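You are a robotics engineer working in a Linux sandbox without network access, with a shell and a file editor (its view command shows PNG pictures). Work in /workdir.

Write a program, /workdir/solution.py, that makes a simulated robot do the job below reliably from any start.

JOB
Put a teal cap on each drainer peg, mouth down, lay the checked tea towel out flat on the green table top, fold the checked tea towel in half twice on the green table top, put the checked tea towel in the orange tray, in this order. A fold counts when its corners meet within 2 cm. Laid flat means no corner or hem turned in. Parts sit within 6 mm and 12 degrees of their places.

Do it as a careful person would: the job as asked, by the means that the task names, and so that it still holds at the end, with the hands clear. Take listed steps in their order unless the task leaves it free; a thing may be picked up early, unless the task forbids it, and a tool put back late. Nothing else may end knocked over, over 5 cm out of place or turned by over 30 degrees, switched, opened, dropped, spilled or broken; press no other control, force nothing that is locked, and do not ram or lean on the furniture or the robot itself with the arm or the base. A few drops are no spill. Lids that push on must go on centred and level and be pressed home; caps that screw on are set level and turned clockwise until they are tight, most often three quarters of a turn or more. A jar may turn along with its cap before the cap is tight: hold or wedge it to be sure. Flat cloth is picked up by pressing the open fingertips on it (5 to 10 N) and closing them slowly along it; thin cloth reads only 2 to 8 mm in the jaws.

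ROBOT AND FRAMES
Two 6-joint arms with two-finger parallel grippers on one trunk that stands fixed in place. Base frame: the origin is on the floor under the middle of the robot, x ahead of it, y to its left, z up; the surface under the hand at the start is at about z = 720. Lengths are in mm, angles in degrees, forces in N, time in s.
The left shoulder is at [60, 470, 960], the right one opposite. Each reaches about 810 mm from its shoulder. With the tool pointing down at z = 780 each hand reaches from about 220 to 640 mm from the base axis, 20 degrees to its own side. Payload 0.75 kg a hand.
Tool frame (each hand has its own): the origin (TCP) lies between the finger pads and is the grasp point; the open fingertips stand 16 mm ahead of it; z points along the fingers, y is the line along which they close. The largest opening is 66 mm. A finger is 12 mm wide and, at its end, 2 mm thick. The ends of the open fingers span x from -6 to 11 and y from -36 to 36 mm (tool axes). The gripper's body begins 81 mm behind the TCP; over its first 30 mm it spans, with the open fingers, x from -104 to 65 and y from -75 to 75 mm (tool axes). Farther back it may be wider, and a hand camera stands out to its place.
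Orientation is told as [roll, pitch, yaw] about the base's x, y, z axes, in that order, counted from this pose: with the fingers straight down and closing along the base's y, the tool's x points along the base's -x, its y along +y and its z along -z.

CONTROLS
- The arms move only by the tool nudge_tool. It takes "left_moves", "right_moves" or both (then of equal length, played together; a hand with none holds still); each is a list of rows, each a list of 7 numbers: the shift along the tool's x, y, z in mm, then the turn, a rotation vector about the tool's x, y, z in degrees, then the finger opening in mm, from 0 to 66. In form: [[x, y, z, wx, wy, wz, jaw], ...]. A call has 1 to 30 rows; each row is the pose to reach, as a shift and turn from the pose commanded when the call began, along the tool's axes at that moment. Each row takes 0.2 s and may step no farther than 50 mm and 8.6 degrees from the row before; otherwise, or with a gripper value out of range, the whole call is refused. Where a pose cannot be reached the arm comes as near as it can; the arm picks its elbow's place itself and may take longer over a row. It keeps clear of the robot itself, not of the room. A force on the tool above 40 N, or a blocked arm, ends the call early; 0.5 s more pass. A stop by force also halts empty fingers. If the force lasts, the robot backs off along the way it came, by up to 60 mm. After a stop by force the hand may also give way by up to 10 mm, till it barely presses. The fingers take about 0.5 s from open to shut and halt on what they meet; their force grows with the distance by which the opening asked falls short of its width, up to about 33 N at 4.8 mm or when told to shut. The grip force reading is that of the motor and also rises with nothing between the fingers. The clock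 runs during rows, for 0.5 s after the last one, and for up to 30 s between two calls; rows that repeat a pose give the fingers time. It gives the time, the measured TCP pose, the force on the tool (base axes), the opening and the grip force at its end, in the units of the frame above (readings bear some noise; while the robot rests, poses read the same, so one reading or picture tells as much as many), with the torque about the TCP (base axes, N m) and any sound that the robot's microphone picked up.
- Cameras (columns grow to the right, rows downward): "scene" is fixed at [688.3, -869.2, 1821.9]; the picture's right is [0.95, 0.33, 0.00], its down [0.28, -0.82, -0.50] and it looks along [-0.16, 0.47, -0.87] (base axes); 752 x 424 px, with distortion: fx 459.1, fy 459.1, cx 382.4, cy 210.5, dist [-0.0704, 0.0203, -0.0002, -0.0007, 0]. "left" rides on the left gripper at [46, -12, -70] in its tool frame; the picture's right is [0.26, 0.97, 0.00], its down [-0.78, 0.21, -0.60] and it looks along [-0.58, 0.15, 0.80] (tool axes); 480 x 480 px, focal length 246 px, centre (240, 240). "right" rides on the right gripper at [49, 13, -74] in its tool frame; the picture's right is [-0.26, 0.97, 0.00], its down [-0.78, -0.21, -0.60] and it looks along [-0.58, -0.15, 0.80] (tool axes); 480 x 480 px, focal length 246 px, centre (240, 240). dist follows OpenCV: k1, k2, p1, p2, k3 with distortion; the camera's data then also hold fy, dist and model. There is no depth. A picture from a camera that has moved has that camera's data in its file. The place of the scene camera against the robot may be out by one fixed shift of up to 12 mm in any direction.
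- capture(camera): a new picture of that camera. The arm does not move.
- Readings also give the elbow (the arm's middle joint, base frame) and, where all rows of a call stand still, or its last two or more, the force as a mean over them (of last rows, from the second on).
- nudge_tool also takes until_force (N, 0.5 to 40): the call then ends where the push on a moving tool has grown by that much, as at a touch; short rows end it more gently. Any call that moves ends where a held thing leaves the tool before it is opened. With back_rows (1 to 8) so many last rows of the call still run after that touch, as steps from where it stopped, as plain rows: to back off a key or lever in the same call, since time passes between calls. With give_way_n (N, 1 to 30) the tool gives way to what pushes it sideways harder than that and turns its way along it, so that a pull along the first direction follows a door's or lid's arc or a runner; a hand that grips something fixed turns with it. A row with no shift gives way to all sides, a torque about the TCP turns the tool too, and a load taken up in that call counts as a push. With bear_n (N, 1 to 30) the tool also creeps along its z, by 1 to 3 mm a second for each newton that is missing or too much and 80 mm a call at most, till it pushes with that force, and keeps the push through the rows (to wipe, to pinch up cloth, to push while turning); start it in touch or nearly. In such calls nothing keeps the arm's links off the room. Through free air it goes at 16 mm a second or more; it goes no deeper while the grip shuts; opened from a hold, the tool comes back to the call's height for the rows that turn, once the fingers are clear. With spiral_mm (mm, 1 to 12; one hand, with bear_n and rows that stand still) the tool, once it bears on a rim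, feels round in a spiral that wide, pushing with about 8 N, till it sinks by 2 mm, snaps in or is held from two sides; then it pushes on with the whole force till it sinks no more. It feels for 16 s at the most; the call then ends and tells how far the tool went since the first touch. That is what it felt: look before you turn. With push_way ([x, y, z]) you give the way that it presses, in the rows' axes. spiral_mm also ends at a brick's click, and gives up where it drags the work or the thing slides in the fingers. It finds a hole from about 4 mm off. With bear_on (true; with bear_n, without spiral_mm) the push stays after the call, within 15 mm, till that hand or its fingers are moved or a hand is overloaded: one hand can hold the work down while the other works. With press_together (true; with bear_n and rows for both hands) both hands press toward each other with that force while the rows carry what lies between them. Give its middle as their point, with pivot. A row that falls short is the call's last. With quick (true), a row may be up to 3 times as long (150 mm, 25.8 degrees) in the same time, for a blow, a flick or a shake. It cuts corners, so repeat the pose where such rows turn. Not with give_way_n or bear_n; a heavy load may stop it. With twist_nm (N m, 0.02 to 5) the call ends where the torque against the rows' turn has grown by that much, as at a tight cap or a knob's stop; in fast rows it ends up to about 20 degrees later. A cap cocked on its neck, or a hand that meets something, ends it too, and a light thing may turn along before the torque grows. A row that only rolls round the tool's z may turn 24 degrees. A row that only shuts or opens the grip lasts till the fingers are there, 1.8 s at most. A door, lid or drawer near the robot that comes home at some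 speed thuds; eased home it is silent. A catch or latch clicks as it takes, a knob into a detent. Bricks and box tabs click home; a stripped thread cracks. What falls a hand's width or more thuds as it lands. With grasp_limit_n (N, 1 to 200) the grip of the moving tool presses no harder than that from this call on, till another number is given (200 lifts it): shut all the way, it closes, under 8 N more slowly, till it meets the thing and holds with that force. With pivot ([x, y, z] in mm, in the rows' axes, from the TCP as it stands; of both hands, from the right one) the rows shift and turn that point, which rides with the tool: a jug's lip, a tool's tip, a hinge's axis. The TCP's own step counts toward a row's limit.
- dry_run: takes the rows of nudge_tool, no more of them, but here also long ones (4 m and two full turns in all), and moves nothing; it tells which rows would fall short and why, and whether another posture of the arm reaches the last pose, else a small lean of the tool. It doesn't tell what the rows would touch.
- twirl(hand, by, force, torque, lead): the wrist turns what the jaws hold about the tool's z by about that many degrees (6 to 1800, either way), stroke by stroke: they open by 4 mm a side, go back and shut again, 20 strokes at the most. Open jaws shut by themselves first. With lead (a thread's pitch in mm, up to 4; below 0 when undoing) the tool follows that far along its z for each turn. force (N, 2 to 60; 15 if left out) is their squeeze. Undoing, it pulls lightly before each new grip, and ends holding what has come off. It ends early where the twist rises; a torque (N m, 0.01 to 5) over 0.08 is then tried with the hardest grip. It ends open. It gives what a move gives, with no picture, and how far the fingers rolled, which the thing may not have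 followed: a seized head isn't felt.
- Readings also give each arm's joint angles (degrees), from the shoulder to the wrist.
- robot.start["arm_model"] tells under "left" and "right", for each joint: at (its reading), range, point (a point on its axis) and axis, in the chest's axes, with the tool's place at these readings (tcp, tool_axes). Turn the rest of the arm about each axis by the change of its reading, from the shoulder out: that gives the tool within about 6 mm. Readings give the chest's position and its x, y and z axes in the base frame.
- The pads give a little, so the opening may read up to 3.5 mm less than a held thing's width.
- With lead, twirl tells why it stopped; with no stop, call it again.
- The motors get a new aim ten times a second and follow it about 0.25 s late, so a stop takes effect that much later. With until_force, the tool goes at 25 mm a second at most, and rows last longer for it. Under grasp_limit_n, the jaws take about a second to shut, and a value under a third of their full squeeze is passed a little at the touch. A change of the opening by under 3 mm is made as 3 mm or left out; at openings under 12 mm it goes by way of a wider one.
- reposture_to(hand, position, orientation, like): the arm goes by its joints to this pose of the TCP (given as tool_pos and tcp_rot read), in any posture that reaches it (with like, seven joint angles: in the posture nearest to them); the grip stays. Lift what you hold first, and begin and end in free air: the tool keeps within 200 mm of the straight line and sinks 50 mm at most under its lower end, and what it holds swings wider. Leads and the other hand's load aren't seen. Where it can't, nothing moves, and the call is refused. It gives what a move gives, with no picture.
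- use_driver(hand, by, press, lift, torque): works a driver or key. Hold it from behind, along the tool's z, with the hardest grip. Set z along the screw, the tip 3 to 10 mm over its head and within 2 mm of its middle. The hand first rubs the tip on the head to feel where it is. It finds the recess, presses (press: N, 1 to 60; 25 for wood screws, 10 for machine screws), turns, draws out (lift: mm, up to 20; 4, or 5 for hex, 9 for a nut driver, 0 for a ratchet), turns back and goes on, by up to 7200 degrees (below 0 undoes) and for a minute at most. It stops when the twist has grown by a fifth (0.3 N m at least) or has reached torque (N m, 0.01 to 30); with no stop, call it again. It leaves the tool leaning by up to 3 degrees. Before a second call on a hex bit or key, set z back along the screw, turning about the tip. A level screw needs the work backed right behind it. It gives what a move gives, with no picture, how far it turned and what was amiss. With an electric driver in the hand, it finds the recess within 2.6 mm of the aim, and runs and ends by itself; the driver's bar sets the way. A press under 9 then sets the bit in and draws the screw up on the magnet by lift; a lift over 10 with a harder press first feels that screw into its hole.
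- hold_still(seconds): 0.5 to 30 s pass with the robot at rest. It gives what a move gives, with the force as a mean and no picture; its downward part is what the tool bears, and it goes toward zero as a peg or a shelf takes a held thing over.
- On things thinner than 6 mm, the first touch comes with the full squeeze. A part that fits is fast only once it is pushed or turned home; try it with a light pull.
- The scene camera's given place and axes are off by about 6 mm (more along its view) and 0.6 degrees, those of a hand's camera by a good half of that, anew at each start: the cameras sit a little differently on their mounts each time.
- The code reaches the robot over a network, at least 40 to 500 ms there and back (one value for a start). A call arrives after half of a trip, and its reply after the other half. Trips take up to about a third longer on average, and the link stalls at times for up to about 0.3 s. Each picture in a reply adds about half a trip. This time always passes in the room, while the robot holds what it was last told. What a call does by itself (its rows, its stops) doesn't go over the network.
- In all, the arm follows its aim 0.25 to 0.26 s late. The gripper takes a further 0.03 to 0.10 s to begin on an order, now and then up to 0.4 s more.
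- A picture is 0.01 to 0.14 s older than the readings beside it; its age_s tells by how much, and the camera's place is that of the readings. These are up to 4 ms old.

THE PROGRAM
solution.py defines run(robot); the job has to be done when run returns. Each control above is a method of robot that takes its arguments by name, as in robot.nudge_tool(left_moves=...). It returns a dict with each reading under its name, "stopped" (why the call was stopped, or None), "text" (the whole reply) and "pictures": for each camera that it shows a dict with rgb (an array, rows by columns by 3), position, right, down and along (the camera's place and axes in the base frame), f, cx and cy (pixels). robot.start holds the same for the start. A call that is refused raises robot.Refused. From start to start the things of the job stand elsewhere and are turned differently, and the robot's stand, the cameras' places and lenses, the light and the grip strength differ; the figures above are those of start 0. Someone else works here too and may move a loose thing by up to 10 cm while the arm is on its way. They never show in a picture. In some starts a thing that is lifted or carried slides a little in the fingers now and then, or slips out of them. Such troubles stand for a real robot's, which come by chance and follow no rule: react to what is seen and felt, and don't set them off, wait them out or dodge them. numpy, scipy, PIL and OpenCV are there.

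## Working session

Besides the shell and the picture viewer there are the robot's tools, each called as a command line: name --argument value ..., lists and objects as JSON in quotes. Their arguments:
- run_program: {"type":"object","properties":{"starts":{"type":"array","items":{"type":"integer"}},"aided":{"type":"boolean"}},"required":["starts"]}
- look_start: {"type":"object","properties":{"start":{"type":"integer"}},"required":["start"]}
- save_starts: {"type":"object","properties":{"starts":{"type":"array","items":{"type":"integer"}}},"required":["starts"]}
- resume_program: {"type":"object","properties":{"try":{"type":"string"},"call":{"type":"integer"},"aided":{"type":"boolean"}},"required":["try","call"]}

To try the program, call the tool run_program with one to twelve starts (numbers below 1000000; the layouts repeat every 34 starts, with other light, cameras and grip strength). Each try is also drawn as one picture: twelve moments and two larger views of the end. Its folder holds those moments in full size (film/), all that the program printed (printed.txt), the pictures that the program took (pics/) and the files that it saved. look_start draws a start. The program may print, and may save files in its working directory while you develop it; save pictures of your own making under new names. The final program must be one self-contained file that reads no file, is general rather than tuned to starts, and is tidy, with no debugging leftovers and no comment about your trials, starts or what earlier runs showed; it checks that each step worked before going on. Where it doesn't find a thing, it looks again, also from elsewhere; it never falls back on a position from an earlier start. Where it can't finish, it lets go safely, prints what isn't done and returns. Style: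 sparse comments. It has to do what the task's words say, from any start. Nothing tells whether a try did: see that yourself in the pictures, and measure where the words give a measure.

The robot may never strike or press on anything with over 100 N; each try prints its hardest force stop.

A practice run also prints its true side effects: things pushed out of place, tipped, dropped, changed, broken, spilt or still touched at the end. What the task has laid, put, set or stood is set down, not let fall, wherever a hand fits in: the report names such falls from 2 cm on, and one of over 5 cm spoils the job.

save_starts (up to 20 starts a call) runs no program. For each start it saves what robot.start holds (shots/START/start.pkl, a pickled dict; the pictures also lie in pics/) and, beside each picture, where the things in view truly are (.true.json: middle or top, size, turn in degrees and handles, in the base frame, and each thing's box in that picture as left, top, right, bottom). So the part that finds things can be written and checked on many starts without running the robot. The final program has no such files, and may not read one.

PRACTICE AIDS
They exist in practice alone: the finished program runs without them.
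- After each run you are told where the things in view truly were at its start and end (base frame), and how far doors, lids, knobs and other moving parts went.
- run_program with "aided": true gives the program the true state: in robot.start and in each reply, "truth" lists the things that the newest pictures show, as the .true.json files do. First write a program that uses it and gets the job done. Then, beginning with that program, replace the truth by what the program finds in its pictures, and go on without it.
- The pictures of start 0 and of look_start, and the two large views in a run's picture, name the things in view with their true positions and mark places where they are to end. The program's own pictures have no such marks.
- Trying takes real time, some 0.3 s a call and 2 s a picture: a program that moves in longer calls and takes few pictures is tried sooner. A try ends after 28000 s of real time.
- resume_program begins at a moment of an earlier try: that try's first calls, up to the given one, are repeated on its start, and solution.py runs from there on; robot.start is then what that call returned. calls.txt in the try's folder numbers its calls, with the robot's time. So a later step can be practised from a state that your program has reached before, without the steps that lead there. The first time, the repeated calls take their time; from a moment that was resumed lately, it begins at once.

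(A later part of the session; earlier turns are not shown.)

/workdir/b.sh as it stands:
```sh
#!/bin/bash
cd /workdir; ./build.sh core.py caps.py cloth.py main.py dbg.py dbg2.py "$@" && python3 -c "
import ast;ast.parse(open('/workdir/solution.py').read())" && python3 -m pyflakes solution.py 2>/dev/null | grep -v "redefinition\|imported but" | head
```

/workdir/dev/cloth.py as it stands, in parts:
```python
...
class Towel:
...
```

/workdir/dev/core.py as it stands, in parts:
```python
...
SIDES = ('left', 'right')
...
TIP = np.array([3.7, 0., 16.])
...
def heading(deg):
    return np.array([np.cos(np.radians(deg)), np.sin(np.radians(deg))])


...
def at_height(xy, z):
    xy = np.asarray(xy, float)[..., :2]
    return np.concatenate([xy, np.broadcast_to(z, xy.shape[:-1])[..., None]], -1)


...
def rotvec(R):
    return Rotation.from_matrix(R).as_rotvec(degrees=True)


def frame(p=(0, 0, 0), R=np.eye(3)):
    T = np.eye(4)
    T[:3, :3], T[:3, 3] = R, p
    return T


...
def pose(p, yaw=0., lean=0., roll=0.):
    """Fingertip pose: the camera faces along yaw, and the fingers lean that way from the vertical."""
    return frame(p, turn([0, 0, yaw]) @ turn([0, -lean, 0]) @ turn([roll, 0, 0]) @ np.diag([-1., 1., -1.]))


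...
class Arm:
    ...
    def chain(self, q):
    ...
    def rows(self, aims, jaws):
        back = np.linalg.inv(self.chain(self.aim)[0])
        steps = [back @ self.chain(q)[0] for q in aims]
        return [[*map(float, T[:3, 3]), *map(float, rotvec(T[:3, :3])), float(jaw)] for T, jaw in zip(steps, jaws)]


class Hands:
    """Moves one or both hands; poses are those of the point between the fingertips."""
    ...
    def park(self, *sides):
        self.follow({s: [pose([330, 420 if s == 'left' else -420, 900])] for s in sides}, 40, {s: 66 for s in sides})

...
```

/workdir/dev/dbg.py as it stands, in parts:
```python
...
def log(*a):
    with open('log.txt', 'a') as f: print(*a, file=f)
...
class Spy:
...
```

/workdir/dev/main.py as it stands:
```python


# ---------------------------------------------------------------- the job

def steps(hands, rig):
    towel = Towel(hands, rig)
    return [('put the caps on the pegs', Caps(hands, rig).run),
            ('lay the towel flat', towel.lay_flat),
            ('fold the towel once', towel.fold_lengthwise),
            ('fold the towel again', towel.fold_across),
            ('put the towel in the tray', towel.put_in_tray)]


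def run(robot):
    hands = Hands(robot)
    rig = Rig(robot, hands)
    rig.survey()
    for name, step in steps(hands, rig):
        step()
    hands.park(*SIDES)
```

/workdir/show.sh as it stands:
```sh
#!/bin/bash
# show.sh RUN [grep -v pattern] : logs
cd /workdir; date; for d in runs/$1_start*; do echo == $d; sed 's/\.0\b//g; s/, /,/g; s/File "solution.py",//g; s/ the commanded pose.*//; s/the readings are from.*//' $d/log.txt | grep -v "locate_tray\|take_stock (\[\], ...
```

```bash
cd /workdir && cat dev/dbg.py dev/dbg2.py dev/pics.py; ./show.sh 034 "hover\|floor\|clamp\|pinch\|  f \|inspect flat"
```

```text
# ---- development only
import os, pickle, time, sys, traceback
np.set_printoptions(precision=1, suppress=True, linewidth=200)
import re
START = int(re.search(r'start(\d+)', os.getcwd()).group(1)) if 'start' in os.getcwd() else -1
FIRST = 0
def log(*a):
    with open('log.txt', 'a') as f: print(*a, file=f)
def load_rec(p):
    f = open(p, 'rb'); R = []
    while True:
        try: R.append(pickle.load(f))
        except EOFError: return R
class Spy:
    def __init__(s, robot):
        s.r = robot; s.start = robot.start; s.Refused = robot.Refused; s.n = 0; s.t = 0; s.old = []; s.jump = None; s.stage = FIRST
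        if type(robot).__name__ == 'Fake':
            s.old = robot.old; s.start = s.old[0][2]
        elif 'arm_model' not in robot.start or robot.start.get('time_s', 0) > 0:
            base, s.stage = [l.split() for l in open('/workdir/dev/resume.txt') if l.split()[0].endswith('start%d' % START)][-1]
            s.old = load_rec('/workdir/runs/%s/rec.pkl' % base)[:20]; s.start = s.old[0][2]; s.jump = robot.start
        s.truth = s.start.get('truth')
        s.board = next((np.array(t['centre'][:2]) for t in s.truth or [] if t['name'] == 'draining board'), None)
        s.rec = open('rec.pkl', 'wb'); pickle.dump(('start', {}, s.start), s.rec)
    def __getattr__(s, name):
        def call(**kw):
            s.n += 1
            if s.n < len(s.old):
                assert s.old[s.n][0] == name and s.old[s.n][1].get('camera') == kw.get('camera'), ('replay differs', s.n, name, s.old[s.n][0])
                q = s.old[s.n][2]
                if s.n == len(s.old) - 1: log('---- live from call', s.n + 1)
            else:
                q = getattr(s.r, name)(**kw)
            if name == 'capture' and q.get('truth'): s.truth = q['truth']
            s.t = q.get('time_s', s.t)
            if q.get('stopped') or 'short' in q['text'] or 'sound' in q['text']:
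                log('   !!', s.n, name, [l[:150] for l in q['text'].split('\n') if not l.startswith(('left_', 'right_', 'chest', 'time_s')) and 'joints allow' not in l])
            pickle.dump((name, kw, q), s.rec); s.rec.flush()
            return q
        return call
    def towel(s):
        return next((t for t in s.truth or [] if 'towel' in t['name']), None)
def save(name, im):
    cv2.imwrite(name + '.jpg', np.ascontiguousarray(im[..., ::-1]), [cv2.IMWRITE_JPEG_QUALITY, 92])
def fmt(a): return np.round(np.array(a, float), 1).tolist()
class Lab:
    def __init__(s, robot):
        s.robot = Spy(robot); s.hands = Hands(s.robot); s.rig = Rig(s.robot, s.hands)
        T = {t['name']: t for t in s.robot.truth}
        s.rig.survey()
        s.off = np.r_[s.rig.board[:2] - T['draining board']['centre'][:2], 0] + [1, 0, 0]
        s.k = 0
    def corners(s):
        return np.array(s.robot.towel()['own_corners']) + s.off
    def snap(s, cam, tag=''):
        v = s.rig.look(cam); s.k += 1
        im = np.clip(v.rgb * (100 / v.felt_bright), 0, 255).astype(np.uint8)
        save('p%02d_%s' % (s.k, tag), im); return v
    def state(s, side, tag=''):
        a = s.hands[side]; log('   ', tag, side, 'tip', fmt(a.tip()[:3, 3]), 'miss', fmt(a.tip()[:3, 3] - a.goal[:3, 3]), 'F', fmt(a.force), 'w', a.width)
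def ortho(views, lo, hi, res=1., z=722.):
    xs, ys = np.arange(hi[0], lo[0], -res), np.arange(hi[1], lo[1], -res)
    P = at_height(np.stack(np.meshgrid(xs, ys, indexing='ij'), -1), z)
    out = np.zeros(P.shape, np.float32); best = np.zeros(P.shape[:2])
    for v in views:
        uv = v.project(P).astype(np.float32)
        d = P - v.T[:3, 3]
        q = v.sees(P) * v.f[0] / norm(d) * np.abs(unit(d)[..., 2]) ** 2
        im = cv2.remap(v.rgb, uv[..., 0], uv[..., 1], cv2.INTER_LINEAR) * (90 / v.felt_bright)
        out[q > best] = im[q > best]; best = np.maximum(q, best)
    return np.clip(out, 0, 255).astype(np.uint8)
def mark(im, lo, hi, res, pts, col=(255, 0, 0)):
    for p in pts:
        cv2.circle(im, (int((hi[1] - p[1]) / res), int((hi[0] - p[0]) / res)), 3, col, 1)
    return im
def guarded(f):
    def run(robot):
        try: f(robot)
        except Exception: log(' | '.join(l.strip() for l in traceback.format_exc().split('\n') if l.strip() and '^^' not in l and '~~' not in l)[-330:])
    return run

SPY = []; LAST = 9
def ri(a): return np.round(np.array(a, float)).astype(int).tolist() if np.isfinite(np.array(a, float)).all() else str(np.round(a))
def truth_line(kind):
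    s = SPY[0]
    if not s.truth: return ''
    if kind == 'caps':
        return [ri(t['centre']) + ([t['tilt']] if t.get('tilt') else []) for t in s.truth if 'bottle' in t['name']]
    t = s.towel()
    if not t: return 'no towel'
    C = np.array(t['own_corners']); d = lambda a, b: int(round(norm(C[a] - C[b])))
    P = [d(0, 3), d(1, 2), d(0, 1), d(3, 2), d(0, 2), d(1, 3)]
    if t['lies_open'] > .8: return 'flat %s top %d %s' % (ri(C.mean(0)[:2]), t['top_z'] - 720, P)
    if P[2] > 300:
        u = unit(C[1] + C[2] - C[0] - C[3])[:2]; M = np.array([u, across(u)])
        return 'strip %s %d top %d gaps %s %s len %d' % (ri(C.mean(0) - [0, 0, 720]), bearing(u), t['top_z'] - 720, ri(M @ (C[0] - C[3])[:2]), ri(M @ (C[1] - C[2])[:2]), P[2])
    return 'at %s %s open %.2f top %d max %d' % (ri(C.mean(0) - [0, 0, 720]), ri(C - C.mean(0)), t['lies_open'], t['top_z'] - 720, max(P))
def trace(cls, name, show=lambda s, a, r: ''):
    f = getattr(cls, name)
    def g(self, *a, **k):
        r = f(self, *a, **k)
        msg = show(self, a, r)
        if msg is not None: log(SPY[0].n, name, msg)
        return r
    setattr(cls, name, g)
def show_inspect(s, a, r):
    return truth_line('towel')
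old_cloth = Cloth.__init__
def new_cloth(self, views, rig, *a, **k):
    old_cloth(self, views, rig, *a, **k); self.views = views
Cloth.__init__ = new_cloth
def snap_cloth(s, a, r):
    lo, hi = np.array([200., -330]), np.array([740., 480])
    if r.points[:, 1].mean() < -250: lo[1], hi[1] = -700, 110
    save('c%03d' % SPY[0].n, ortho(r.views, lo, hi, 1.4))
    return show_inspect(s, a, r)
exec(open('/workdir/dev/traces.py').read())
real_run = run
@guarded
def run(robot):
    SPY.append(Spy(robot)); real_run(SPY[0]); log('END', SPY[0].t, truth_line('towel'))

old_steps = steps
def steps(hands, rig):
    s = SPY[0]
    if s.jump:
        for a in hands.arms.values():
            a.read(s.jump); a.aim = a.q.copy(); a.jaw = min(a.width, 66); a.goal = a.tip()
    return old_steps(hands, rig)[int(s.stage):LAST]
"""pics.py out cols size x0,y0,x1,y1 run:call[,call] ... : crops of recorded pictures; run: alone lists the captures"""
import sys; sys.path.insert(0,'/workdir/dev')
from ld import *
if sys.argv[1]=='ls':
    for run in sys.argv[2:]:
        print(run, ' '.join('%d%s'%(n,kw['camera'][0]) for n,(name,kw,q) in enumerate(load_rec(run)) if name=='capture' and n>20))
    sys.exit()
out,cols,size=sys.argv[1],int(sys.argv[2]),int(sys.argv[3]); box=list(map(int,sys.argv[4].split(','))); T=[]
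for spec in sys.argv[5:]:
    run,calls=spec.split(':'); R=load_rec(run)
    for n in calls.split(','):
        name,kw,q=R[int(n)]; im=q['pictures'][kw['camera']]['rgb'][box[1]:box[3],box[0]:box[2]]
        im=np.clip(im*(215/np.percentile(im,97)),0,255).astype(np.uint8)
        im=cv2.resize(im,(size,size*(box[3]-box[1])//(box[2]-box[0])),interpolation=cv2.INTER_CUBIC)[...,::-1].copy()
        cv2.putText(im,run[9:]+':'+n,(3,14),0,.45,(255,0,255),1); T.append(im)
while len(T)%cols: T.append(T[0]*0)
cv2.imwrite(out,np.vstack([np.hstack(T[i:i+cols]) for i in range(0,len(T),cols)]))
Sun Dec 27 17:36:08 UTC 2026
== runs/034_start1
VARIANT {}
  curl [[23,0,0,9,2.5]] hem x [297,327] corner moved [1,15] z 1
91 inspect strip [468,122,4] 89 top 16 gaps [-1,-1] [0,30] len 460
104 inspect strip [472,111,4] 176 top 16 gaps [-2,0] [-2,29] len 458
118 inspect strip [516,112,4] 179 top 16 gaps [-2,0] [-2,30] len 459
  TRY 0 near [2,0] bend [2,-166] [3,-30] z [8 4]
    one [[6,-10],[1,-33]] tip [31,-18] hem [30,1] z [22  7] 1.9
    lifted [46 27]
    crease [32,-2] 2.2
    span 133
    up [1.9,2.2]
    far [520,101] err [-1,1] guess err [-2,17] end [-3,-146]
    pre [[-10,-7],[-44,-121],[-2,-1],[0,0]] [40  3  1  3] turn 0 fine [-2,2] was [-1,1]
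    down [[-11,-7],[-44,-121],[-2,-2],[0,-1]] [16  3  1  3] [[1,1,-1,-2,1.9],[-1,-1,-2,3,2.2]]
    LAID [[-11,7],[-42,-112],[-6,10],[-4,10]] [4 3 1 3] [[-2,2,-6,-4,14.6],[-1,-2,-6,-5,14.9]]
185 inspect at [501,82,3] [[13,31,0],[-30,-89,0],[6,28,1],[11,31,-2]] open 0.28 top 33 max 127
198 inspect at [474,162,3] [[-28,16,0],[83,-41,0],[-27,10,1],[-27,14,-2]] open 0.28 top 32 max 125
END 411.8 at [504,-365,6] [[-29,17,1],[92,-23,1],[-35,-9,0],[-28,16,-1]] open 0.25 top 48 max 128
== runs/034_start10
VARIANT {'low': 1,'depth': 17}
  curl [[23,-4,1,15,6.1]] hem x [297,277] corner moved [0,9] z 3
   !! 68 row 8 (left hand): the held thing left the tool;
79 inspect strip [473,75,3] 89 top 16 gaps [-2,-1] [0,32] len 461
92 inspect strip [472,74,3] -179 top 16 gaps [-2,-1] [-1,31] len 461
105 inspect strip [510,65,3] 179 top 16 gaps [-1,0] [-1,31] len 459
  TRY 0 near [0,0] bend [-1,-168] [2,-31] z [4 4]
    one [[7,-4],[4,-27]] tip [30,-20] hem [30,1] z [21 11] 2.5
    lifted [43 34]
    crease [32,13] 2.1
    span 115
    up [2.5,2.1]
    far [nan nan] err [nan nan] guess err [-8,8] end [nan nan]
    pre [[-2,-5],[-6,-21],[-2,-1],[0,0]] [39 27  1  3] turn -7 fine [-2,1] was [0,0]
    down [[-3,-6],[-7,-21],[-2,-1],[0,0]] [21 10  1  3] [[1,0,0,-1,2.4],[0,-1,0,3,2.1]]
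    LAID [[-7,15],[-8,-4],[-7,14],[-6,15]] [5 4 1 3] [[-1,1,-6,-3,14.8],[-2,-2,-6,-3,15.1]]
167 inspect at [523,79,3] [[2,5,0],[-3,-14,1],[1,5,2],[1,4,-2]] open 0.27 top 27 max 20
180 inspect at [504,122,4] [[-4,3,0],[12,-4,0],[-6,1,2],[-2,1,-2]] open 0.27 top 27 max 20
END 323.6 at [528,-317,7] [[-2,3,0],[15,-1,1],[-10,-5,2],[-2,2,-2]] open 0.27 top 29 max 25
== runs/034_start11
VARIANT {'a': 33,'w0': 54,'slope': 36,'next': [{'low': 0},{'g': 45}]}
  curl [[24,-2,1,12,2.5]] hem x [298,269] corner moved [3,16] z 4
75 inspect strip [473,72,3] 90 top 17 gaps [2,-3] [3,32] len 461
88 inspect strip [477,71,3] 179 top 16 gaps [1,-4] [2,31] len 460
92 change 148.5
101 inspect strip [519,64,3] 177 top 16 gaps [1,-3] [1,31] len 458
  TRY 0 near [2,2] bend [-1,-170] [0,-31] z [4 5]
    one [[0,-7],[-3,-34]] tip [31,-17] hem [30,-1] z [18  7] 1.8
    lifted [42 29]
    crease [32,3] 2.2
    span 131
    up [1.8,2.2]
    far [526,53] err [-2,1] guess err [-2,20] end [-5,-147]
    pre [[-13,-4],[-47,-122],[-1,3],[0,0]] [41  3  2  1] turn -2 fine [-3,3] was [-2,1]
    down [[-11,-5],[-47,-122],[-1,3],[0,0]] [24  3  2  1] [[1,0,0,4,1.8],[0,0,0,6,2.2]]
    LAID [[-10,15],[-43,-112],[-5,16],[-2,12]] [4 3 2 1] [[0,2,-4,-2,14.8],[-2,1,-5,-4,15.1]]
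153 inspect at [515,37,2] [[14,32,0],[-38,-91,0],[9,32,2],[16,28,-2]] open 0.29 top 33 max 134
157 change 553.5
166 inspect at [524,111,3] [[-29,15,-1],[87,-39,0],[-32,10,2],[-25,15,-2]] open 0.27 top 32 max 129
END 395.1 at [558,-411,7] [[-29,18,0],[94,-30,0],[-37,-7,1],[-27,18,-2]] open 0.25 top 47 max 133
== runs/034_start15
VARIANT {'a': 22,'force': 10,'w0': 44}
  curl [[20,-2,0,20,2.4]] hem x [296,333] corner moved [8,10] z 1
75 inspect strip [468,124,5] 90 top 16 gaps [0,-1] [0,29] len 460
88 inspect strip [467,112,5] 179 top 16 gaps [-1,-1] [-2,29] len 459
101 inspect strip [518,111,5] 179 top 16 gaps [-1,-1] [0,28] len 460
  TRY 0 near [0,0] bend [-2,-166] [1,-28] z [12  4]
    one [[3,-7],[2,-30]] tip [32,-16] hem [30,1] z [22  6] 1.9
    lifted [44 28]
    crease [32,0] 2.2
    span 133
    up [1.9,2.2]
    far [521,102] err [-1,-1] guess err [-3,17] end [-6,-147]
    pre [[-10,-8],[-42,-138],[-1,-1],[0,0]] [39  3  1  3] turn -3 fine [-3,1] was [-1,-1]
    down [[-12,-6],[-42,-138],[-1,-2],[0,0]] [22  3  1  3] [[-1,0,0,4,1.9],[0,1,1,5,2.2]]
    LAID [[-8,4],[-41,-136],[-1,4],[0,5]] [4 3 1 3] [[-1,1,-6,-3,14.6],[-1,0,-2,-2,15.4]]
164 inspect at [503,74,3] [[15,34,0],[-37,-102,0],[7,34,1],[14,34,-2]] open 0.28 top 36 max 147
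168 change 362.25
177 inspect at [484,168,2] [[-32,17,0],[97,-44,0],[-36,10,0],[-30,16,-2]] open 0.28 top 36 max 144
END 386.4 at [512,-333,6] [[-33,16,1],[104,-27,1],[-39,-5,-1],[-33,16,-1]] open 0.27 top 51 max 145
== runs/034_start2
VARIANT {'a': 15}
  curl [[22,-1,1,16,2.4]] hem x [293,344] corner moved [8,8] z 12
88 inspect strip [472,120,2] 89 top 17 gaps [-3,-1] [0,31] len 459
101 inspect strip [471,110,2] 175 top 17 gaps [-3,0] [0,30] len 459
115 inspect strip [505,108,2] 178 top 17 gaps [-3,0] [0,31] len 457
  TRY 0 near [2,2] bend [8,-168] [1,-31] z [1 4]
    one [[-3,-2],[-2,-33]] tip [29,-16] hem [30,3] z [1 5] 0
    lifted [1 5]
141 inspect strip [504,108,2] 178 top 17 gaps [-4,0] [-1,31] len 458
  TRY 1 near [3,3] bend [8,-171] [2,-31] z [1 5]
    one [[2,-11],[-1,-37]] tip [31,-17] hem [30,0] z [ 4 19] 1.6
   !! 159 row 4 (left hand): the held thing left the tool;
TROUBLE a move was cut short: stopped in row 4 (left hand): the held thing left the tool;
== runs/034_start3
VARIANT {'a': 40,'g': 36}
  curl [[22,-2,2,19,2.2]] hem x [301,318] corner moved [4,12] z 14
79 inspect strip [465,124,2] 90 top 17 gaps [-5,0] [-5,21] len 460
92 inspect strip [473,110,2] 175 top 16 gaps [-6,1] [-7,21] len 460
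106 inspect strip [514,112,2] 178 top 16 gaps [-6,0] [-7,21] len 459
  TRY 0 near [1,1] bend [6,-159] [7,-21] z [1 4]
    one [[3,-7],[6,-25]] tip [39,-16] hem [36,1] z [9 8] 1.9
    lifted [29 29]
    crease [32,2] 1.6
    span 124
    up [1.9,1.6]
    far [nan nan] err [nan nan] guess err [-5,-8] end [nan nan]
    pre [[2,-14],[-31,-23],[-5,-1],[0,0]] [35  4  1  3] turn -1 fine [-5,3] was [0,0]
    down [[-6,-9],[-44,-33],[-5,-1],[0,-1]] [19  2  1  2] [[0,0,0,-1,1.9],[-2,1,0,3,1.9]]
    LAID [[-4,4],[-43,-23],[-9,11],[-3,12]] [6 3 1 3] [[-2,2,-5,-2,15],[-2,-1,-6,-2,14.7]]
169 inspect at [504,128,3] [[12,10,0],[-30,-22,0],[10,2,3],[6,10,-2]] open 0.26 top 38 max 53
183 inspect at [461,173,4] [[-8,12,-1],[19,-30,-1],[-2,10,5],[-8,7,-3]] open 0.26 top 40 max 50
END 388.1 at [491,-276,8] [[-9,10,-2],[24,-24,-2],[-7,4,6],[-9,10,-4]] open 0.27 top 31 max 48
== runs/034_start4
VARIANT {'w0': 40}
  curl [[20,-4,3,20,2.2]] hem x [299,334] corner moved [3,9] z 3
   !! 79 row 8 (right hand): the held thing left the tool;
90 inspect strip [464,117,2] 90 top 16 gaps [-13,0] [-12,-6] len 462
103 inspect strip [468,117,2] 177 top 16 gaps [-13,1] [-11,-4] len 460
116 inspect strip [512,119,2] 177 top 16 gaps [-13,1] [-12,-4] len 458
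  TRY 0 near [2,2] bend [1,-150] [12,5] z [3 3]
    one [[-3,-3],[9,1]] tip [33,-7] hem [30,9] z [1 3] 0
    lifted [1 3]
142 inspect strip [511,118,2] 178 top 16 gaps [-13,1] [-12,-3] len 459
  TRY 1 near [2,1] bend [1,-148] [12,4] z [1 3]
    one [[1,3],[23,-6]] tip [32,-9] hem [30,8] z [1 2] 2
    lifted [ 5 21]
168 inspect strip [514,117,2] 178 top 18 gaps [-13,1] [-19,8] len 450
  TRY 2 near [2,1] bend [1,-142] [20,-8] z [1 3]
    one [[-2,3],[25,-8]] tip [46,-15] hem [45,1] z [1 2] 2.2
    lifted [ 5 23]
TROUBLE no scoop
== runs/034_start5
VARIANT {'w0': 58}
  curl [[2,-2,1,14,2.2]] hem x [303,284] corner moved [3,9] z 1
   !! 75 row 8 (left hand): the held thing left the tool;
86 inspect strip [472,73,2] 89 top 15 gaps [-13,0] [-10,-4] len 462
99 inspect strip [474,73,2] -179 top 15 gaps [-12,0] [-10,-3] len 462
112 inspect strip [516,66,2] 178 top 15 gaps [-13,1] [-10,-3] len 462
  TRY 0 near [-1,3] bend [2,-152] [10,3] z [1 3]
    one [[1,-5],[11,-2]] tip [32,-8] hem [30,8] z [1 3] 0
    lifted [1 3]
157 inspect strip [516,72,2] 176 top 15 gaps [-12,-1] [-10,-3] len 461
  TRY 1 near [-1,4] bend [3,-155] [10,3] z [1 3]
    one [[1,-6],[11,-5]] tip [32,-10] hem [30,6] z [1 3] 0
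    lifted [1 3]
191 inspect strip [515,77,2] 174 top 15 gaps [-12,-1] [-11,-2] len 462
  TRY 2 near [0,3] bend [1,-156] [11,2] z [1 4]
    one [[2,-3],[16,-6]] tip [46,-9] hem [45,9] z [ 1 12] 1.6
    lifted [ 3 37]
TROUBLE no scoop
== runs/034_start6
45 smooth (3,29)
VARIANT {'slope': 36,'next': [{'low': 0},{'g': 45}]}
  curl [[21,-2,0,11,3.9]] hem x [300,284] corner moved [2,4] z 1
85 inspect strip [473,73,2] 89 top 15 gaps [-13,1] [-11,-2] len 462
98 inspect strip [470,76,1] -179 top 16 gaps [-13,1] [-11,-2] len 462
112 inspect strip [518,66,2] 176 top 15 gaps [-12,1] [-12,-1] len 460
  TRY 0 near [1,1] bend [4,-151] [12,1] z [1 3]
    one [[0,-1],[11,-1]] tip [31,-11] hem [30,5] z [1 3] 0
    lifted [1 3]
157 inspect strip [518,74,2] 173 top 15 gaps [-13,1] [-10,-1] len 462
  TRY 1 near [1,0] bend [1,-149] [10,1] z [1 3]
    one [[-1,-1],[11,0]] tip [28,-9] hem [30,6] z [1 4] 0
    lifted [1 3]
189 inspect strip [517,78,2] 172 top 15 gaps [-12,1] [-11,-2] len 462
  TRY 2 near [2,0] bend [nan nan] [11,2] z [1 3]
    one [[2,-2],[13,-6]] tip [45,-10] hem [45,7] z [ 1 11] 1.6
    lifted [ 1 36]
TROUBLE no scoop
== runs/034_start7
VARIANT {'a': (45,18)}
  curl [[21,-2,-1,13,4.2]] hem x [292,313] corner moved [5,2] z 5
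  curl [[21,-2,0,11,2.7]] hem x [296,339] corner moved [1,23] z 1
   !! 95 row 8 (right hand): the held thing left the tool;
106 inspect strip [470,123,4] 89 top 17 gaps [1,-1] [3,29] len 460
119 inspect strip [472,113,4] 176 top 16 gaps [0,-2] [-1,29] len 460
132 inspect strip [521,114,4] 176 top 16 gaps [0,-1] [0,29] len 459
  TRY 0 near [-3,-1] bend [0,-165] [1,-29] z [9 4]
    one [[6,-4],[3,-30]] tip [29,-15] hem [30,1] z [25 10] 1.8
    lifted [48 31]
    crease [32,4] 2.1
    span 131
    up [1.8,2.1]
    far [528,117] err [-4,9] guess err [-4,14] end [-5,-159]
    pre [[-10,6],[-40,-105],[0,1],[0,0]] [42  3  3  1] turn -2 fine [-6,0] was [-5,9]
    down [[-11,-6],[-37,-102],[4,5],[5,3]] [25  3  3  1] [[0,0,1,4,1.8],[1,1,0,2,1.8]]
    LAID [[-11,27],[-33,-89],[0,21],[1,20]] [1 3 3 1] [[1,5,-7,-4,15.3],[-3,-1,-8,-4,15]]
200 inspect at [521,104,2] [[14,25,1],[-32,-80,1],[3,32,-1],[14,24,-1]] open 0.27 top 34 max 117
204 change 141.75
214 inspect at [480,171,2] [[-22,16,0],[76,-39,1],[-32,8,-1],[-20,16,-1]] open 0.27 top 34 max 118
END 422.5 at [504,-368,6] [[-22,16,1],[84,-20,1],[-40,-11,-1],[-22,16,-1]] open 0.25 top 60 max 124
== runs/034_start8
VARIANT {'a': 20,'w0': 40,'slope': 36,'next': [{'low': 0},{'g': 45}]}
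  curl [[18,0,0,14,2.6]] hem x [304,343] corner moved [-3,12] z 1
74 inspect strip [460,128,3] 90 top 16 gaps [-6,1] [-7,17] len 461
87 inspect strip [466,116,4] 177 top 16 gaps [-6,1] [-8,18] len 458
100 inspect strip [513,110,4] 176 top 16 gaps [-6,0] [-8,18] len 459
  TRY 0 near [-3,-2] bend [6,-154] [8,-17] z [6 4]
    one [[11,-1],[15,-10]] tip [30,-13] hem [30,3] z [ 4 13] 1.7
    lifted [ 7 36]
126 inspect strip [514,113,5] 175 top 16 gaps [-7,0] [-6,10] len 458
  TRY 1 near [-4,-3] bend [1,-154] [6,-10] z [ 7 10]
    one [[7,3],[13,-9]] tip [29,-20] hem [30,-2] z [20 26] 2.3
    lifted [45 49]
    crease [32,8] 1.7
    span 108
    up [2.3,1.7]
    far [522,139] err [-9,11] guess err [-4,-12] end [nan nan]
    pre [[-5,0],[-19,5],[-7,0],[0,0]] [51 42  1  3] turn -3 fine [-9,3] was [-10,10]
    down [[-3,-7],[-17,-3],[-7,-1],[-1,0]] [31 23  1  3] [[1,1,-1,4,2.3],[0,2,2,3,1.7]]
    LAID [[-7,21],[-16,16],[-12,13],[-6,13]] [4 4 1 3] [[-2,3,-7,-4,15.1],[-1,-2,-5,-3,15.1]]
177 inspect at [515,140,3] [[4,-3,0],[-6,1,1],[4,5,1],[-2,-3,-2]] open 0.27 top 42 max 11
181 change 247.5
190 inspect at [460,187,3] [[4,4,0],[-2,-6,0],[-6,4,1],[4,-3,-2]] open 0.26 top 43 max 12
END 408.2 at [486,-262,6] [[7,6,2],[-5,-6,0],[-11,-5,0],[8,4,0]] open 0.28 top 26 max 21
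== runs/034_start9
VARIANT {'a': 55,'g': 40,'next': [{'g': 55},{'low': 0,'slope': 36}]}
  curl [[22,-2,1,16,2.2]] hem x [296,304] corner moved [12,2] z 1
74 inspect strip [475,123,2] 89 top 16 gaps [-13,3] [-12,-1] len 461
87 inspect strip [468,111,2] 177 top 16 gaps [-13,2] [-13,-1] len 461
100 inspect strip [519,117,2] 175 top 16 gaps [-13,2] [-12,0] len 460
  TRY 0 near [-1,2] bend [2,-155] [12,0] z [1 3]
    one [[2,-2],[13,-4]] tip [42,-12] hem [40,4] z [1 3] 0
    lifted [1 3]
126 inspect strip [518,124,2] 173 top 16 gaps [-12,3] [-12,1] len 460
  TRY 1 near [-1,1] bend [2,-155] [12,0] z [1 3]
    one [[3,-2],[15,-3]] tip [57,-10] hem [55,6] z [1 3] 0
    lifted [1 3]
151 inspect strip [520,124,2] 173 top 16 gaps [-12,3] [-12,2] len 458
  TRY 2 near [-1,2] bend [0,-156] [12,-1] z [1 3]
    one [[1,-3],[14,-5]] tip [57,-13] hem [55,3] z [1 3] 0
    lifted [1 3]
TROUBLE no scoop
```

```bash
cd /workdir
cat dev/e14.py; cat dev/resume.txt; cat dev/fake2.py; ./show.sh 033 "hover\|floor\|clamp\|pinch\|  f \|inspect flat" | grep "==\|inspect strip" | head -60
```

```text
@guarded
def run(robot):
    r = Spy(robot); H = Hands(r)
    H.park(*SIDES)
    log(H['left'].limits.tolist())
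    first = True
    for side in SIDES:
        k = 1 if side == 'left' else -1
        for z, yaw, lean in ((722, 0, None), (722, -60 * k, None), (722, 180 * k - 5 * k, -15), (722, 90 * k, -15), (722, -90 * k, 30), (740, 90 * k, None), (984, 0, 0)):
            out = []
            for y in (-150, -60, 0, 60, 150, 250, 350):
                a = H[side]; back = np.linalg.inv(a.chain(a.aim)[0]); rows = []
                xs = np.arange(400, 139, -10)
                for x in xs:
                    T = pose([x, y * k, z], yaw, lean or 0)
                    if lean is None: T = a.eased(T)
                    S = back @ T @ np.linalg.inv(frame(TIP))
                    rows.append([*map(float, S[:3, 3]), *map(float, rotvec(S[:3, :3])), 40.])
                q = robot.dry_run(**{side + '_moves': rows})
                m = re.findall(r'row (\d+): ([^;)]*)', q['text'])
                if first and m: log(q['text'][:700]); first = False
                body = [int(n) for n, why in m if 'body' in why]
                out.append('%d:%s' % (y, (xs[body[0] - 1] if body else '') or (m[0][1][:22] + str(xs[int(m[0][0]) - 1]) if m else 'ok')))
            log(side, z, yaw, lean, out)
024_start31 3
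# offline kinematic test of fold_across + put_in_tray with ideal perception. usage: fake2.py TRY [angle]
import sys, os, runpy, numpy as np, pickle, traceback
base = sys.argv[1]; ang = float(sys.argv[2]) if len(sys.argv) > 2 else 8
d = '/tmp/fake_start' + base.split('start')[-1]; os.makedirs(d, exist_ok=True); os.chdir(d); os.system('rm -f *.txt *.jpg')
G = {}; exec(compile(open('/workdir/solution.py').read(), 'solution.py', 'exec'), G)
R = G['load_rec']('/workdir/runs/%s/rec.pkl' % base)
class Fake:
    Refused = RuntimeError
    def __init__(s):
        s.old = R[:20]; s.start = R[0][2]; s.t = 0
        s.arms = {k: G['Arm'](k, s.start) for k in G['SIDES']}
        s.last = dict([r[2] for r in s.old if 'left_width' in r[2]][-1])
        for a in s.arms.values(): a.read(s.last)
        s.lo = {k: np.full(6, 999.) for k in s.arms}; s.hi = {k: np.full(6, -999.) for k in s.arms}
    def capture(s, camera): return [r[2] for r in s.old if r[1].get('camera') == camera][-1]
    def nudge_tool(s, **k):
        for side, a in s.arms.items():
            if side + '_moves' in k:
                T0 = a.chain(a.q)[0]; prev = np.zeros(6); assert len(k[side + '_moves']) <= 30; n = len(k[side + '_moves'])
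                for r in k[side + '_moves']:
                    assert np.linalg.norm(np.array(r[:3]) - prev[:3]) <= 50 and 0 <= r[6] <= 66, r
                    assert np.linalg.norm(G['rotvec'](G['turn'](prev[3:6]).T @ G['turn'](r[3:6]))) <= 8.6, r
                    prev = np.array(r[:6]); q0 = a.q; a.q = a.solve(T0 @ G['nudged'](r), a.q, True)
                    if np.abs(a.q - q0).max() > 22: print('fast joint', side, q0.round(), a.q.round())
                    s.lo[side] = np.minimum(s.lo[side], a.q); s.hi[side] = np.maximum(s.hi[side], a.q)
                s.last[side + '_joint angles'] = np.insert(a.q, 2, 0); s.last[side + '_tool_pos'] = a.chain(a.q)[0][:3, 3]; s.last[side + '_width'] = max(r[6], 2.3)
        s.t += .2 * n + .7; s.last['stopped'] = None; s.last['text'] = ''
        return dict(s.last)
F = Fake(); spy = G['Spy'](F); G['SPY'].append(spy); H = G['Hands'](spy); rig = G['Rig'](spy, H)
cache = '/tmp/cal_%s.pkl' % base
if os.path.exists(cache):
    x, rig.tray = pickle.load(open(cache, 'rb')); rig.unpack(x); spy.n = 19
    for a in H.arms.values(): a.read(F.last); a.aim = a.q.copy()
else:
    rig.survey(); pickle.dump((rig.packed(), rig.tray), open(cache, 'wb'))
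tw = G['Towel'](H, rig); rect = G['rectangle']; print('near', round(tw.near), 'beside', round(tw.beside))
class C:
    def __init__(s, p): s.p = np.array(p, float); s.points = s.p[None, :2]
    def fit(s, size): return s.p.copy()
    def change(s, o): return 0
state = [C([400, tw.beside + 325, 90])]
def inspect(self, *a):
    x, y = np.clip(state[0].p[0] - 60, 320, 480), state[0].p[1]
    H.follow({s: [H[s].eased(G['pose'](p, 0, -10))] for s, p in (('left', [x, y + 140, 900]), ('right', [x, min(y - 140, -60), 900]))}, 40); return state[0]
T = G['Towel']; T.inspect = inspect; T.glance = lambda s: state[0]
sw = T.swivel
def swivel(self, cloth, place, goal, *a):
    sw(self, cloth, place, goal, *a); state[0] = C(goal + [0, 0, ang - 8])
T.swivel = swivel
def outline(self, size, cloth=None):
    p = state[0].p; a = G['wrap'](p[2], 90); return state[0], rect([*p[:2], a], size if abs(p[2]) < 45 else size[::-1])
T.outline = outline
class CC:
    def __init__(s, *a): pass
    def corners(s, a): return outline(0, G['STRIP'])[1]
G['Cloth'] = CC; T.edge = lambda s, c, p, w: p + 40 * w; rig.look = lambda k: None
G['shot'] = G['top_shot'] = lambda *a, **k: None; G['corner_near'] = lambda c, g, d: g; G['stack'] = lambda: 0
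n = [0]
def tc():
    n[0] += 1; return outline(0, G['STRIP'])[1][[3, 2, 2, 3]] + [[0, 0], [-12, 0], [0, 0], [12, 0]] - [0 if n[0] < 3 else 225, 0]
G['true_corners'] = tc; spy.towel = lambda: dict(own_corners=[[0,0,745]]*4)
try:
    state[0] = C([450, tw.beside + 325, 90]); G['Cloth'].points = 0; tw.curl(); state[0] = C([400, tw.beside + 325, 90]); tw.fold_across(); print('t', F.t); state[0] = C([440, tw.beside + 262, ang]); tw.put_in_tray(); print('t', F.t)
except Exception: print(traceback.format_exc()[-700:])
for k in F.lo: print(k, F.lo[k].round(), F.hi[k].round())
== runs/033_start1
72 inspect strip [470,124,2] 89 top 16 gaps [-14,0] [-15,0] len 461
85 inspect strip [471,112,2] 175 top 20 gaps [-14,1] [-15,-1] len 460
99 inspect strip [517,112,2] 178 top 19 gaps [-14,1] [-15,1] len 459
158 inspect strip [514,115,4] 178 top 17 gaps [-10,-2] [-14,2] len 453
210 inspect strip [514,124,3] 176 top 17 gaps [-10,-4] [-15,3] len 453
== runs/033_start10
60 inspect strip [471,75,2] 89 top 15 gaps [-12,0] [-13,0] len 461
73 inspect strip [474,76,2] 178 top 16 gaps [-12,0] [-13,0] len 460
86 inspect strip [516,70,2] 177 top 16 gaps [-12,1] [-12,1] len 461
147 inspect strip [485,73,5] -178 top 16 gaps [-7,-5] [-8,4] len 458
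192 inspect strip [495,78,6] -179 top 30 gaps [-7,-5] [-22,11] len 432
== runs/033_start11
57 inspect strip [474,74,2] 90 top 16 gaps [-11,1] [-13,-2] len 461
70 inspect strip [477,74,2] 179 top 16 gaps [-12,1] [-14,-2] len 461
83 inspect strip [517,66,2] 177 top 16 gaps [-12,1] [-13,-1] len 461
== runs/033_start15
58 inspect strip [468,126,2] 90 top 16 gaps [-12,1] [-14,-4] len 461
71 inspect strip [466,117,2] 176 top 16 gaps [-13,0] [-13,-4] len 459
84 inspect strip [520,114,2] 177 top 16 gaps [-13,0] [-14,-4] len 459
143 inspect strip [498,125,1] 177 top 17 gaps [-1,-9] [-18,-4] len 440
192 inspect strip [498,131,2] 175 top 16 gaps [0,-8] [-13,2] len 445
== runs/033_start2
72 inspect strip [474,125,2] 90 top 16 gaps [-14,2] [-15,-1] len 462
85 inspect strip [469,119,2] 177 top 17 gaps [-14,3] [-16,-1] len 460
98 inspect strip [521,119,2] 176 top 16 gaps [-13,2] [-15,0] len 459
137 inspect strip [522,128,2] 174 top 16 gaps [-8,-2] [-16,8] len 448
176 inspect strip [518,133,2] 172 top 16 gaps [-9,-2] [-12,5] len 454
== runs/033_start3
58 inspect strip [476,124,2] 88 top 16 gaps [-12,2] [-13,0] len 462
71 inspect strip [470,115,2] 176 top 17 gaps [-12,1] [-13,0] len 462
86 inspect strip [522,115,2] 177 top 17 gaps [-12,1] [-12,0] len 459
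147 inspect strip [512,118,3] 177 top 16 gaps [-10,1] [-10,2] len 457
198 inspect strip [520,128,2] 175 top 21 gaps [-10,0] [2,8] len 439
== runs/033_start4
73 inspect strip [466,123,2] 89 top 15 gaps [-14,0] [-14,-1] len 462
87 inspect strip [467,110,2] 174 top 16 gaps [-14,0] [-13,0] len 460
100 inspect strip [517,118,2] 176 top 16 gaps [-14,1] [-14,0] len 461
== runs/033_start5
61 inspect strip [473,75,2] 89 top 15 gaps [-12,0] [-12,-1] len 462
74 inspect strip [477,73,2] 178 top 15 gaps [-12,0] [-12,1] len 462
87 inspect strip [519,67,2] 177 top 15 gaps [-12,-1] [-12,0] len 462
== runs/033_start6
60 inspect strip [474,74,2] 89 top 16 gaps [-12,0] [-12,-1] len 462
73 inspect strip [470,74,1] 179 top 16 gaps [-12,1] [-12,-1] len 461
87 inspect strip [518,66,2] 177 top 16 gaps [-11,0] [-13,-1] len 460
147 inspect strip [526,40,6] -175 top 25 gaps [-11,2] [-48,116] len 418
195 inspect strip [523,49,6] -178 top 23 gaps [-12,1] [-66,118] len 402
== runs/033_start7
74 inspect strip [470,122,2] 89 top 15 gaps [-12,0] [-14,0] len 461
87 inspect strip [472,124,2] 177 top 16 gaps [-12,0] [-15,-1] len 458
101 inspect strip [516,118,2] 177 top 16 gaps [-13,0] [-14,-1] len 460
165 inspect strip [510,122,4] 177 top 16 gaps [-10,-2] [-18,0] len 453
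210 inspect strip [507,125,4] 177 top 16 gaps [-9,-2] [-8,6] len 458
== runs/033_start8
59 inspect strip [468,125,2] 89 top 15 gaps [-13,0] [-14,0] len 462
72 inspect strip [475,104,2] 170 top 16 gaps [-14,0] [-13,-1] len 463
87 inspect strip [516,116,2] 176 top 16 gaps [-13,-1] [-13,1] len 461
124 inspect strip [516,119,2] 175 top 15 gaps [-13,-1] [-13,1] len 458
== runs/033_start9
```

```bash
cd /workdir && cat > dev/e15.py <<'E'
@guarded
def run(robot):
    r = Spy(robot); H = Hands(r)
    H.park(*SIDES); tw = Towel.__new__(Towel); tw.hands = H
    for slope in (36, 45, 55):
        for az in (-90, -75, -60, -45, -30, -10):
            out = []
            for y in (-40, 60, 120):
                a = H['left']; back = np.linalg.inv(a.chain(a.aim)[0]); rows = []
                xs = np.arange(480, 219, -10)
                for x in xs:
                    inward = heading(az)
                    T = pose(at_height([x, y], 722) + 27.5 * at_height(inward * np.sin(np.radians(slope)), np.cos(np.radians(slope))), az + 90, 0, -(90 - slope))
                    S = back @ T @ np.linalg.inv(frame(TIP))
                    rows.append([*map(float, S[:3, 3]), *map(float, rotvec(S[:3, :3])), 50.])
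                q = robot.dry_run(left_moves=rows)
                m = re.findall(r'row (\d+): ([^;)]*)', q['text'])
                body = [int(n) for n, why in m if 'body' in why]; rest = [xs[int(n) - 1] for n, why in m if 'body' not in why]
                out.append('%d: body<=%s other %s' % (y, xs[body[0] - 1] if body else '-', '%d..%d' % (min(rest), max(rest)) if rest else '-'))
            log(slope, az, out)
E
./b.sh e15.py
```

```text
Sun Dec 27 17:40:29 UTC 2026
```

run_program --starts '[1]' --aided true

```text
start 1: the program ran to its end; ended at 0 s after 0 calls; force stops 0; side effects: none; picture: runs/035_start1/film.png
truly, at the start (base frame, mm): teal bottle cap middle [285.0, -468.0, 734.0], turned -90.0 degrees; teal bottle cap middle [275.0, -409.0, 734.0], turned -40.0 degrees; teal bottle cap middle [285.0, -350.0, 734.0], turned 10.0 degrees; teal bottle cap middle [275.0, -291.0, 734.0], turned 60.0 degrees; teal bottle cap middle [285.0, -232.0, 734.0], turned 110.0 degrees; checked tea towel middle [418.0, 239.0, 720.0], its own corners [[165.0, 168.0, 673.0], [573.0, 13.0, 722.0], [690.0, 307.0, 721.0], [254.0, 462.0, 721.0]], 100% lying open; orange tray top [563.0, -350.0, 724.0], turned 0.0 degrees; cap drainer middle [370.0, -350.0, 746.0], turned 0.0 degrees; draining board middle [328.0, -350.0, 724.0], turned 0.0 degrees; orange tray middle [563.0, -350.0, 735.0], turned 0.0 degrees; folded yellow t-shirt middle [421.0, -638.0, 751.0], turned -89.0 degrees; folded yellow t-shirt middle [419.0, -635.0, 730.0], turned -91.0 degrees
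truly, at the end (base frame, mm): teal bottle cap middle [285.0, -468.0, 734.0], turned -90.0 degrees; teal bottle cap middle [275.0, -409.0, 734.0], turned -40.0 degrees; teal bottle cap middle [285.0, -350.0, 734.0], turned 10.0 degrees; teal bottle cap middle [275.0, -291.0, 734.0], turned 60.0 degrees; teal bottle cap middle [285.0, -232.0, 734.0], turned 110.0 degrees; checked tea towel middle [418.0, 239.0, 720.0], its own corners [[165.0, 168.0, 673.0], [573.0, 13.0, 722.0], [690.0, 307.0, 721.0], [254.0, 462.0, 721.0]], 100% lying open; orange tray top [563.0, -350.0, 724.0], turned 0.0 degrees; cap drainer middle [370.0, -350.0, 746.0], turned 0.0 degrees; draining board middle [328.0, -350.0, 724.0], turned 0.0 degrees; orange tray middle [563.0, -350.0, 735.0], turned 0.0 degrees; folded yellow t-shirt middle [421.0, -638.0, 751.0], turned -89.0 degrees; folded yellow t-shirt middle [419.0, -635.0, 730.0], turned -91.0 degrees
```

```bash
cd /workdir && cat runs/035_start1/log.txt
```

```text
 | File "solution.py", line 1335, in run | H.park(*SIDES); tw = Towel.__new__(Towel); tw.hands = H | File "solution.py", line 346, in park | self.follow({s: [pose([330, 420 if s == 'left' else -420, 900])] for s in sides}, 40, {s: 66 for s in sides}) | File "<string>", line 18, in new_follow | IndexError: list index out of range
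```

```bash
cd /workdir && sed -i 's/r = Spy(robot); H = Hands(r)/r = Spy(robot); SPY.append(r); H = Hands(r)/' dev/e15.py && ./b.sh e15.py
```

```text
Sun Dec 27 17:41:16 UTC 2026
```

run_program --starts '[1]' --aided true

```text
start 1: the program ran to its end; ended at 21 s after 55 calls; force stops 0; side effects: none; picture: runs/036_start1/film.png
truly, at the start (base frame, mm): teal bottle cap middle [285.0, -468.0, 734.0], turned -90.0 degrees; teal bottle cap middle [275.0, -409.0, 734.0], turned -40.0 degrees; teal bottle cap middle [285.0, -350.0, 734.0], turned 10.0 degrees; teal bottle cap middle [275.0, -291.0, 734.0], turned 60.0 degrees; teal bottle cap middle [285.0, -232.0, 734.0], turned 110.0 degrees; checked tea towel middle [418.0, 239.0, 720.0], its own corners [[165.0, 168.0, 673.0], [573.0, 13.0, 722.0], [690.0, 307.0, 721.0], [254.0, 462.0, 721.0]], 100% lying open; orange tray top [563.0, -350.0, 724.0], turned 0.0 degrees; cap drainer middle [370.0, -350.0, 746.0], turned 0.0 degrees; draining board middle [328.0, -350.0, 724.0], turned 0.0 degrees; orange tray middle [563.0, -350.0, 735.0], turned 0.0 degrees; folded yellow t-shirt middle [421.0, -638.0, 751.0], turned -89.0 degrees; folded yellow t-shirt middle [419.0, -635.0, 730.0], turned -91.0 degrees
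truly, at the end (base frame, mm): teal bottle cap middle [285.0, -468.0, 734.0], turned -90.0 degrees; teal bottle cap middle [275.0, -409.0, 734.0], turned -40.0 degrees; teal bottle cap middle [285.0, -350.0, 734.0], turned 10.0 degrees; teal bottle cap middle [275.0, -291.0, 734.0], turned 60.0 degrees; teal bottle cap middle [285.0, -232.0, 734.0], turned 110.0 degrees; checked tea towel middle [418.0, 239.0, 720.0], its own corners [[165.0, 168.0, 673.0], [573.0, 13.0, 722.0], [690.0, 307.0, 721.0], [254.0, 462.0, 721.0]], 100% lying open; green table top top [498.0, -150.0, 720.0], turned -90.0 degrees; orange tray top [563.0, -350.0, 724.0], turned 0.0 degrees; cap drainer middle [370.0, -350.0, 746.0], turned 0.0 degrees; draining board middle [328.0, -350.0, 724.0], turned 0.0 degrees; folded yellow t-shirt middle [421.0, -638.0, 751.0], turned -89.0 degrees; folded yellow t-shirt middle [419.0, -635.0, 730.0], turned -91.0 degrees; orange tray middle [563.0, -350.0, 735.0], turned 0.0 degrees
```

```bash
cd /workdir && cat runs/036_start1/log.txt
```

```text
36 -90 ['-40: body<=230 other -', '60: body<=230 other -', '120: body<=230 other -']
36 -75 ['-40: body<=240 other -', '60: body<=240 other -', '120: body<=240 other -']
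36 -60 ['-40: body<=- other 340..340', '60: body<=- other 290..290', '120: body<=- other 260..260']
36 -45 ['-40: body<=- other 480..480', '60: body<=- other 460..460', '120: body<=- other 410..410']
36 -30 ['-40: body<=- other 480..480', '60: body<=- other 480..480', '120: body<=- other 480..480']
36 -10 ['-40: body<=- other 480..480', '60: body<=- other 480..480', '120: body<=- other 480..480']
45 -90 ['-40: body<=230 other -', '60: body<=230 other -', '120: body<=230 other -']
45 -75 ['-40: body<=240 other -', '60: body<=240 other -', '120: body<=240 other -']
45 -60 ['-40: body<=- other 330..330', '60: body<=- other 290..290', '120: body<=- other 260..260']
45 -45 ['-40: body<=- other 390..390', '60: body<=- other 440..440', '120: body<=- other 400..400']
45 -30 ['-40: body<=- other 420..420', '60: body<=- other 480..480', '120: body<=- other 480..480']
45 -10 ['-40: body<=- other 460..460', '60: body<=- other 480..480', '120: body<=- other 480..480']
55 -90 ['-40: body<=230 other -', '60: body<=230 other -', '120: body<=230 other -']
55 -75 ['-40: body<=230 other -', '60: body<=230 other -', '120: body<=230 other -']
55 -60 ['-40: body<=230 other -', '60: body<=- other 270..270', '120: body<=- other 250..250']
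55 -45 ['-40: body<=250 other -', '60: body<=- other 340..340', '120: body<=- other 420..420']
55 -30 ['-40: body<=- other 270..270', '60: body<=- other 370..370', '120: body<=- other 420..420']
55 -10 ['-40: body<=- other 350..350', '60: body<=- other 430..430', '120: body<=- other 460..460']
```

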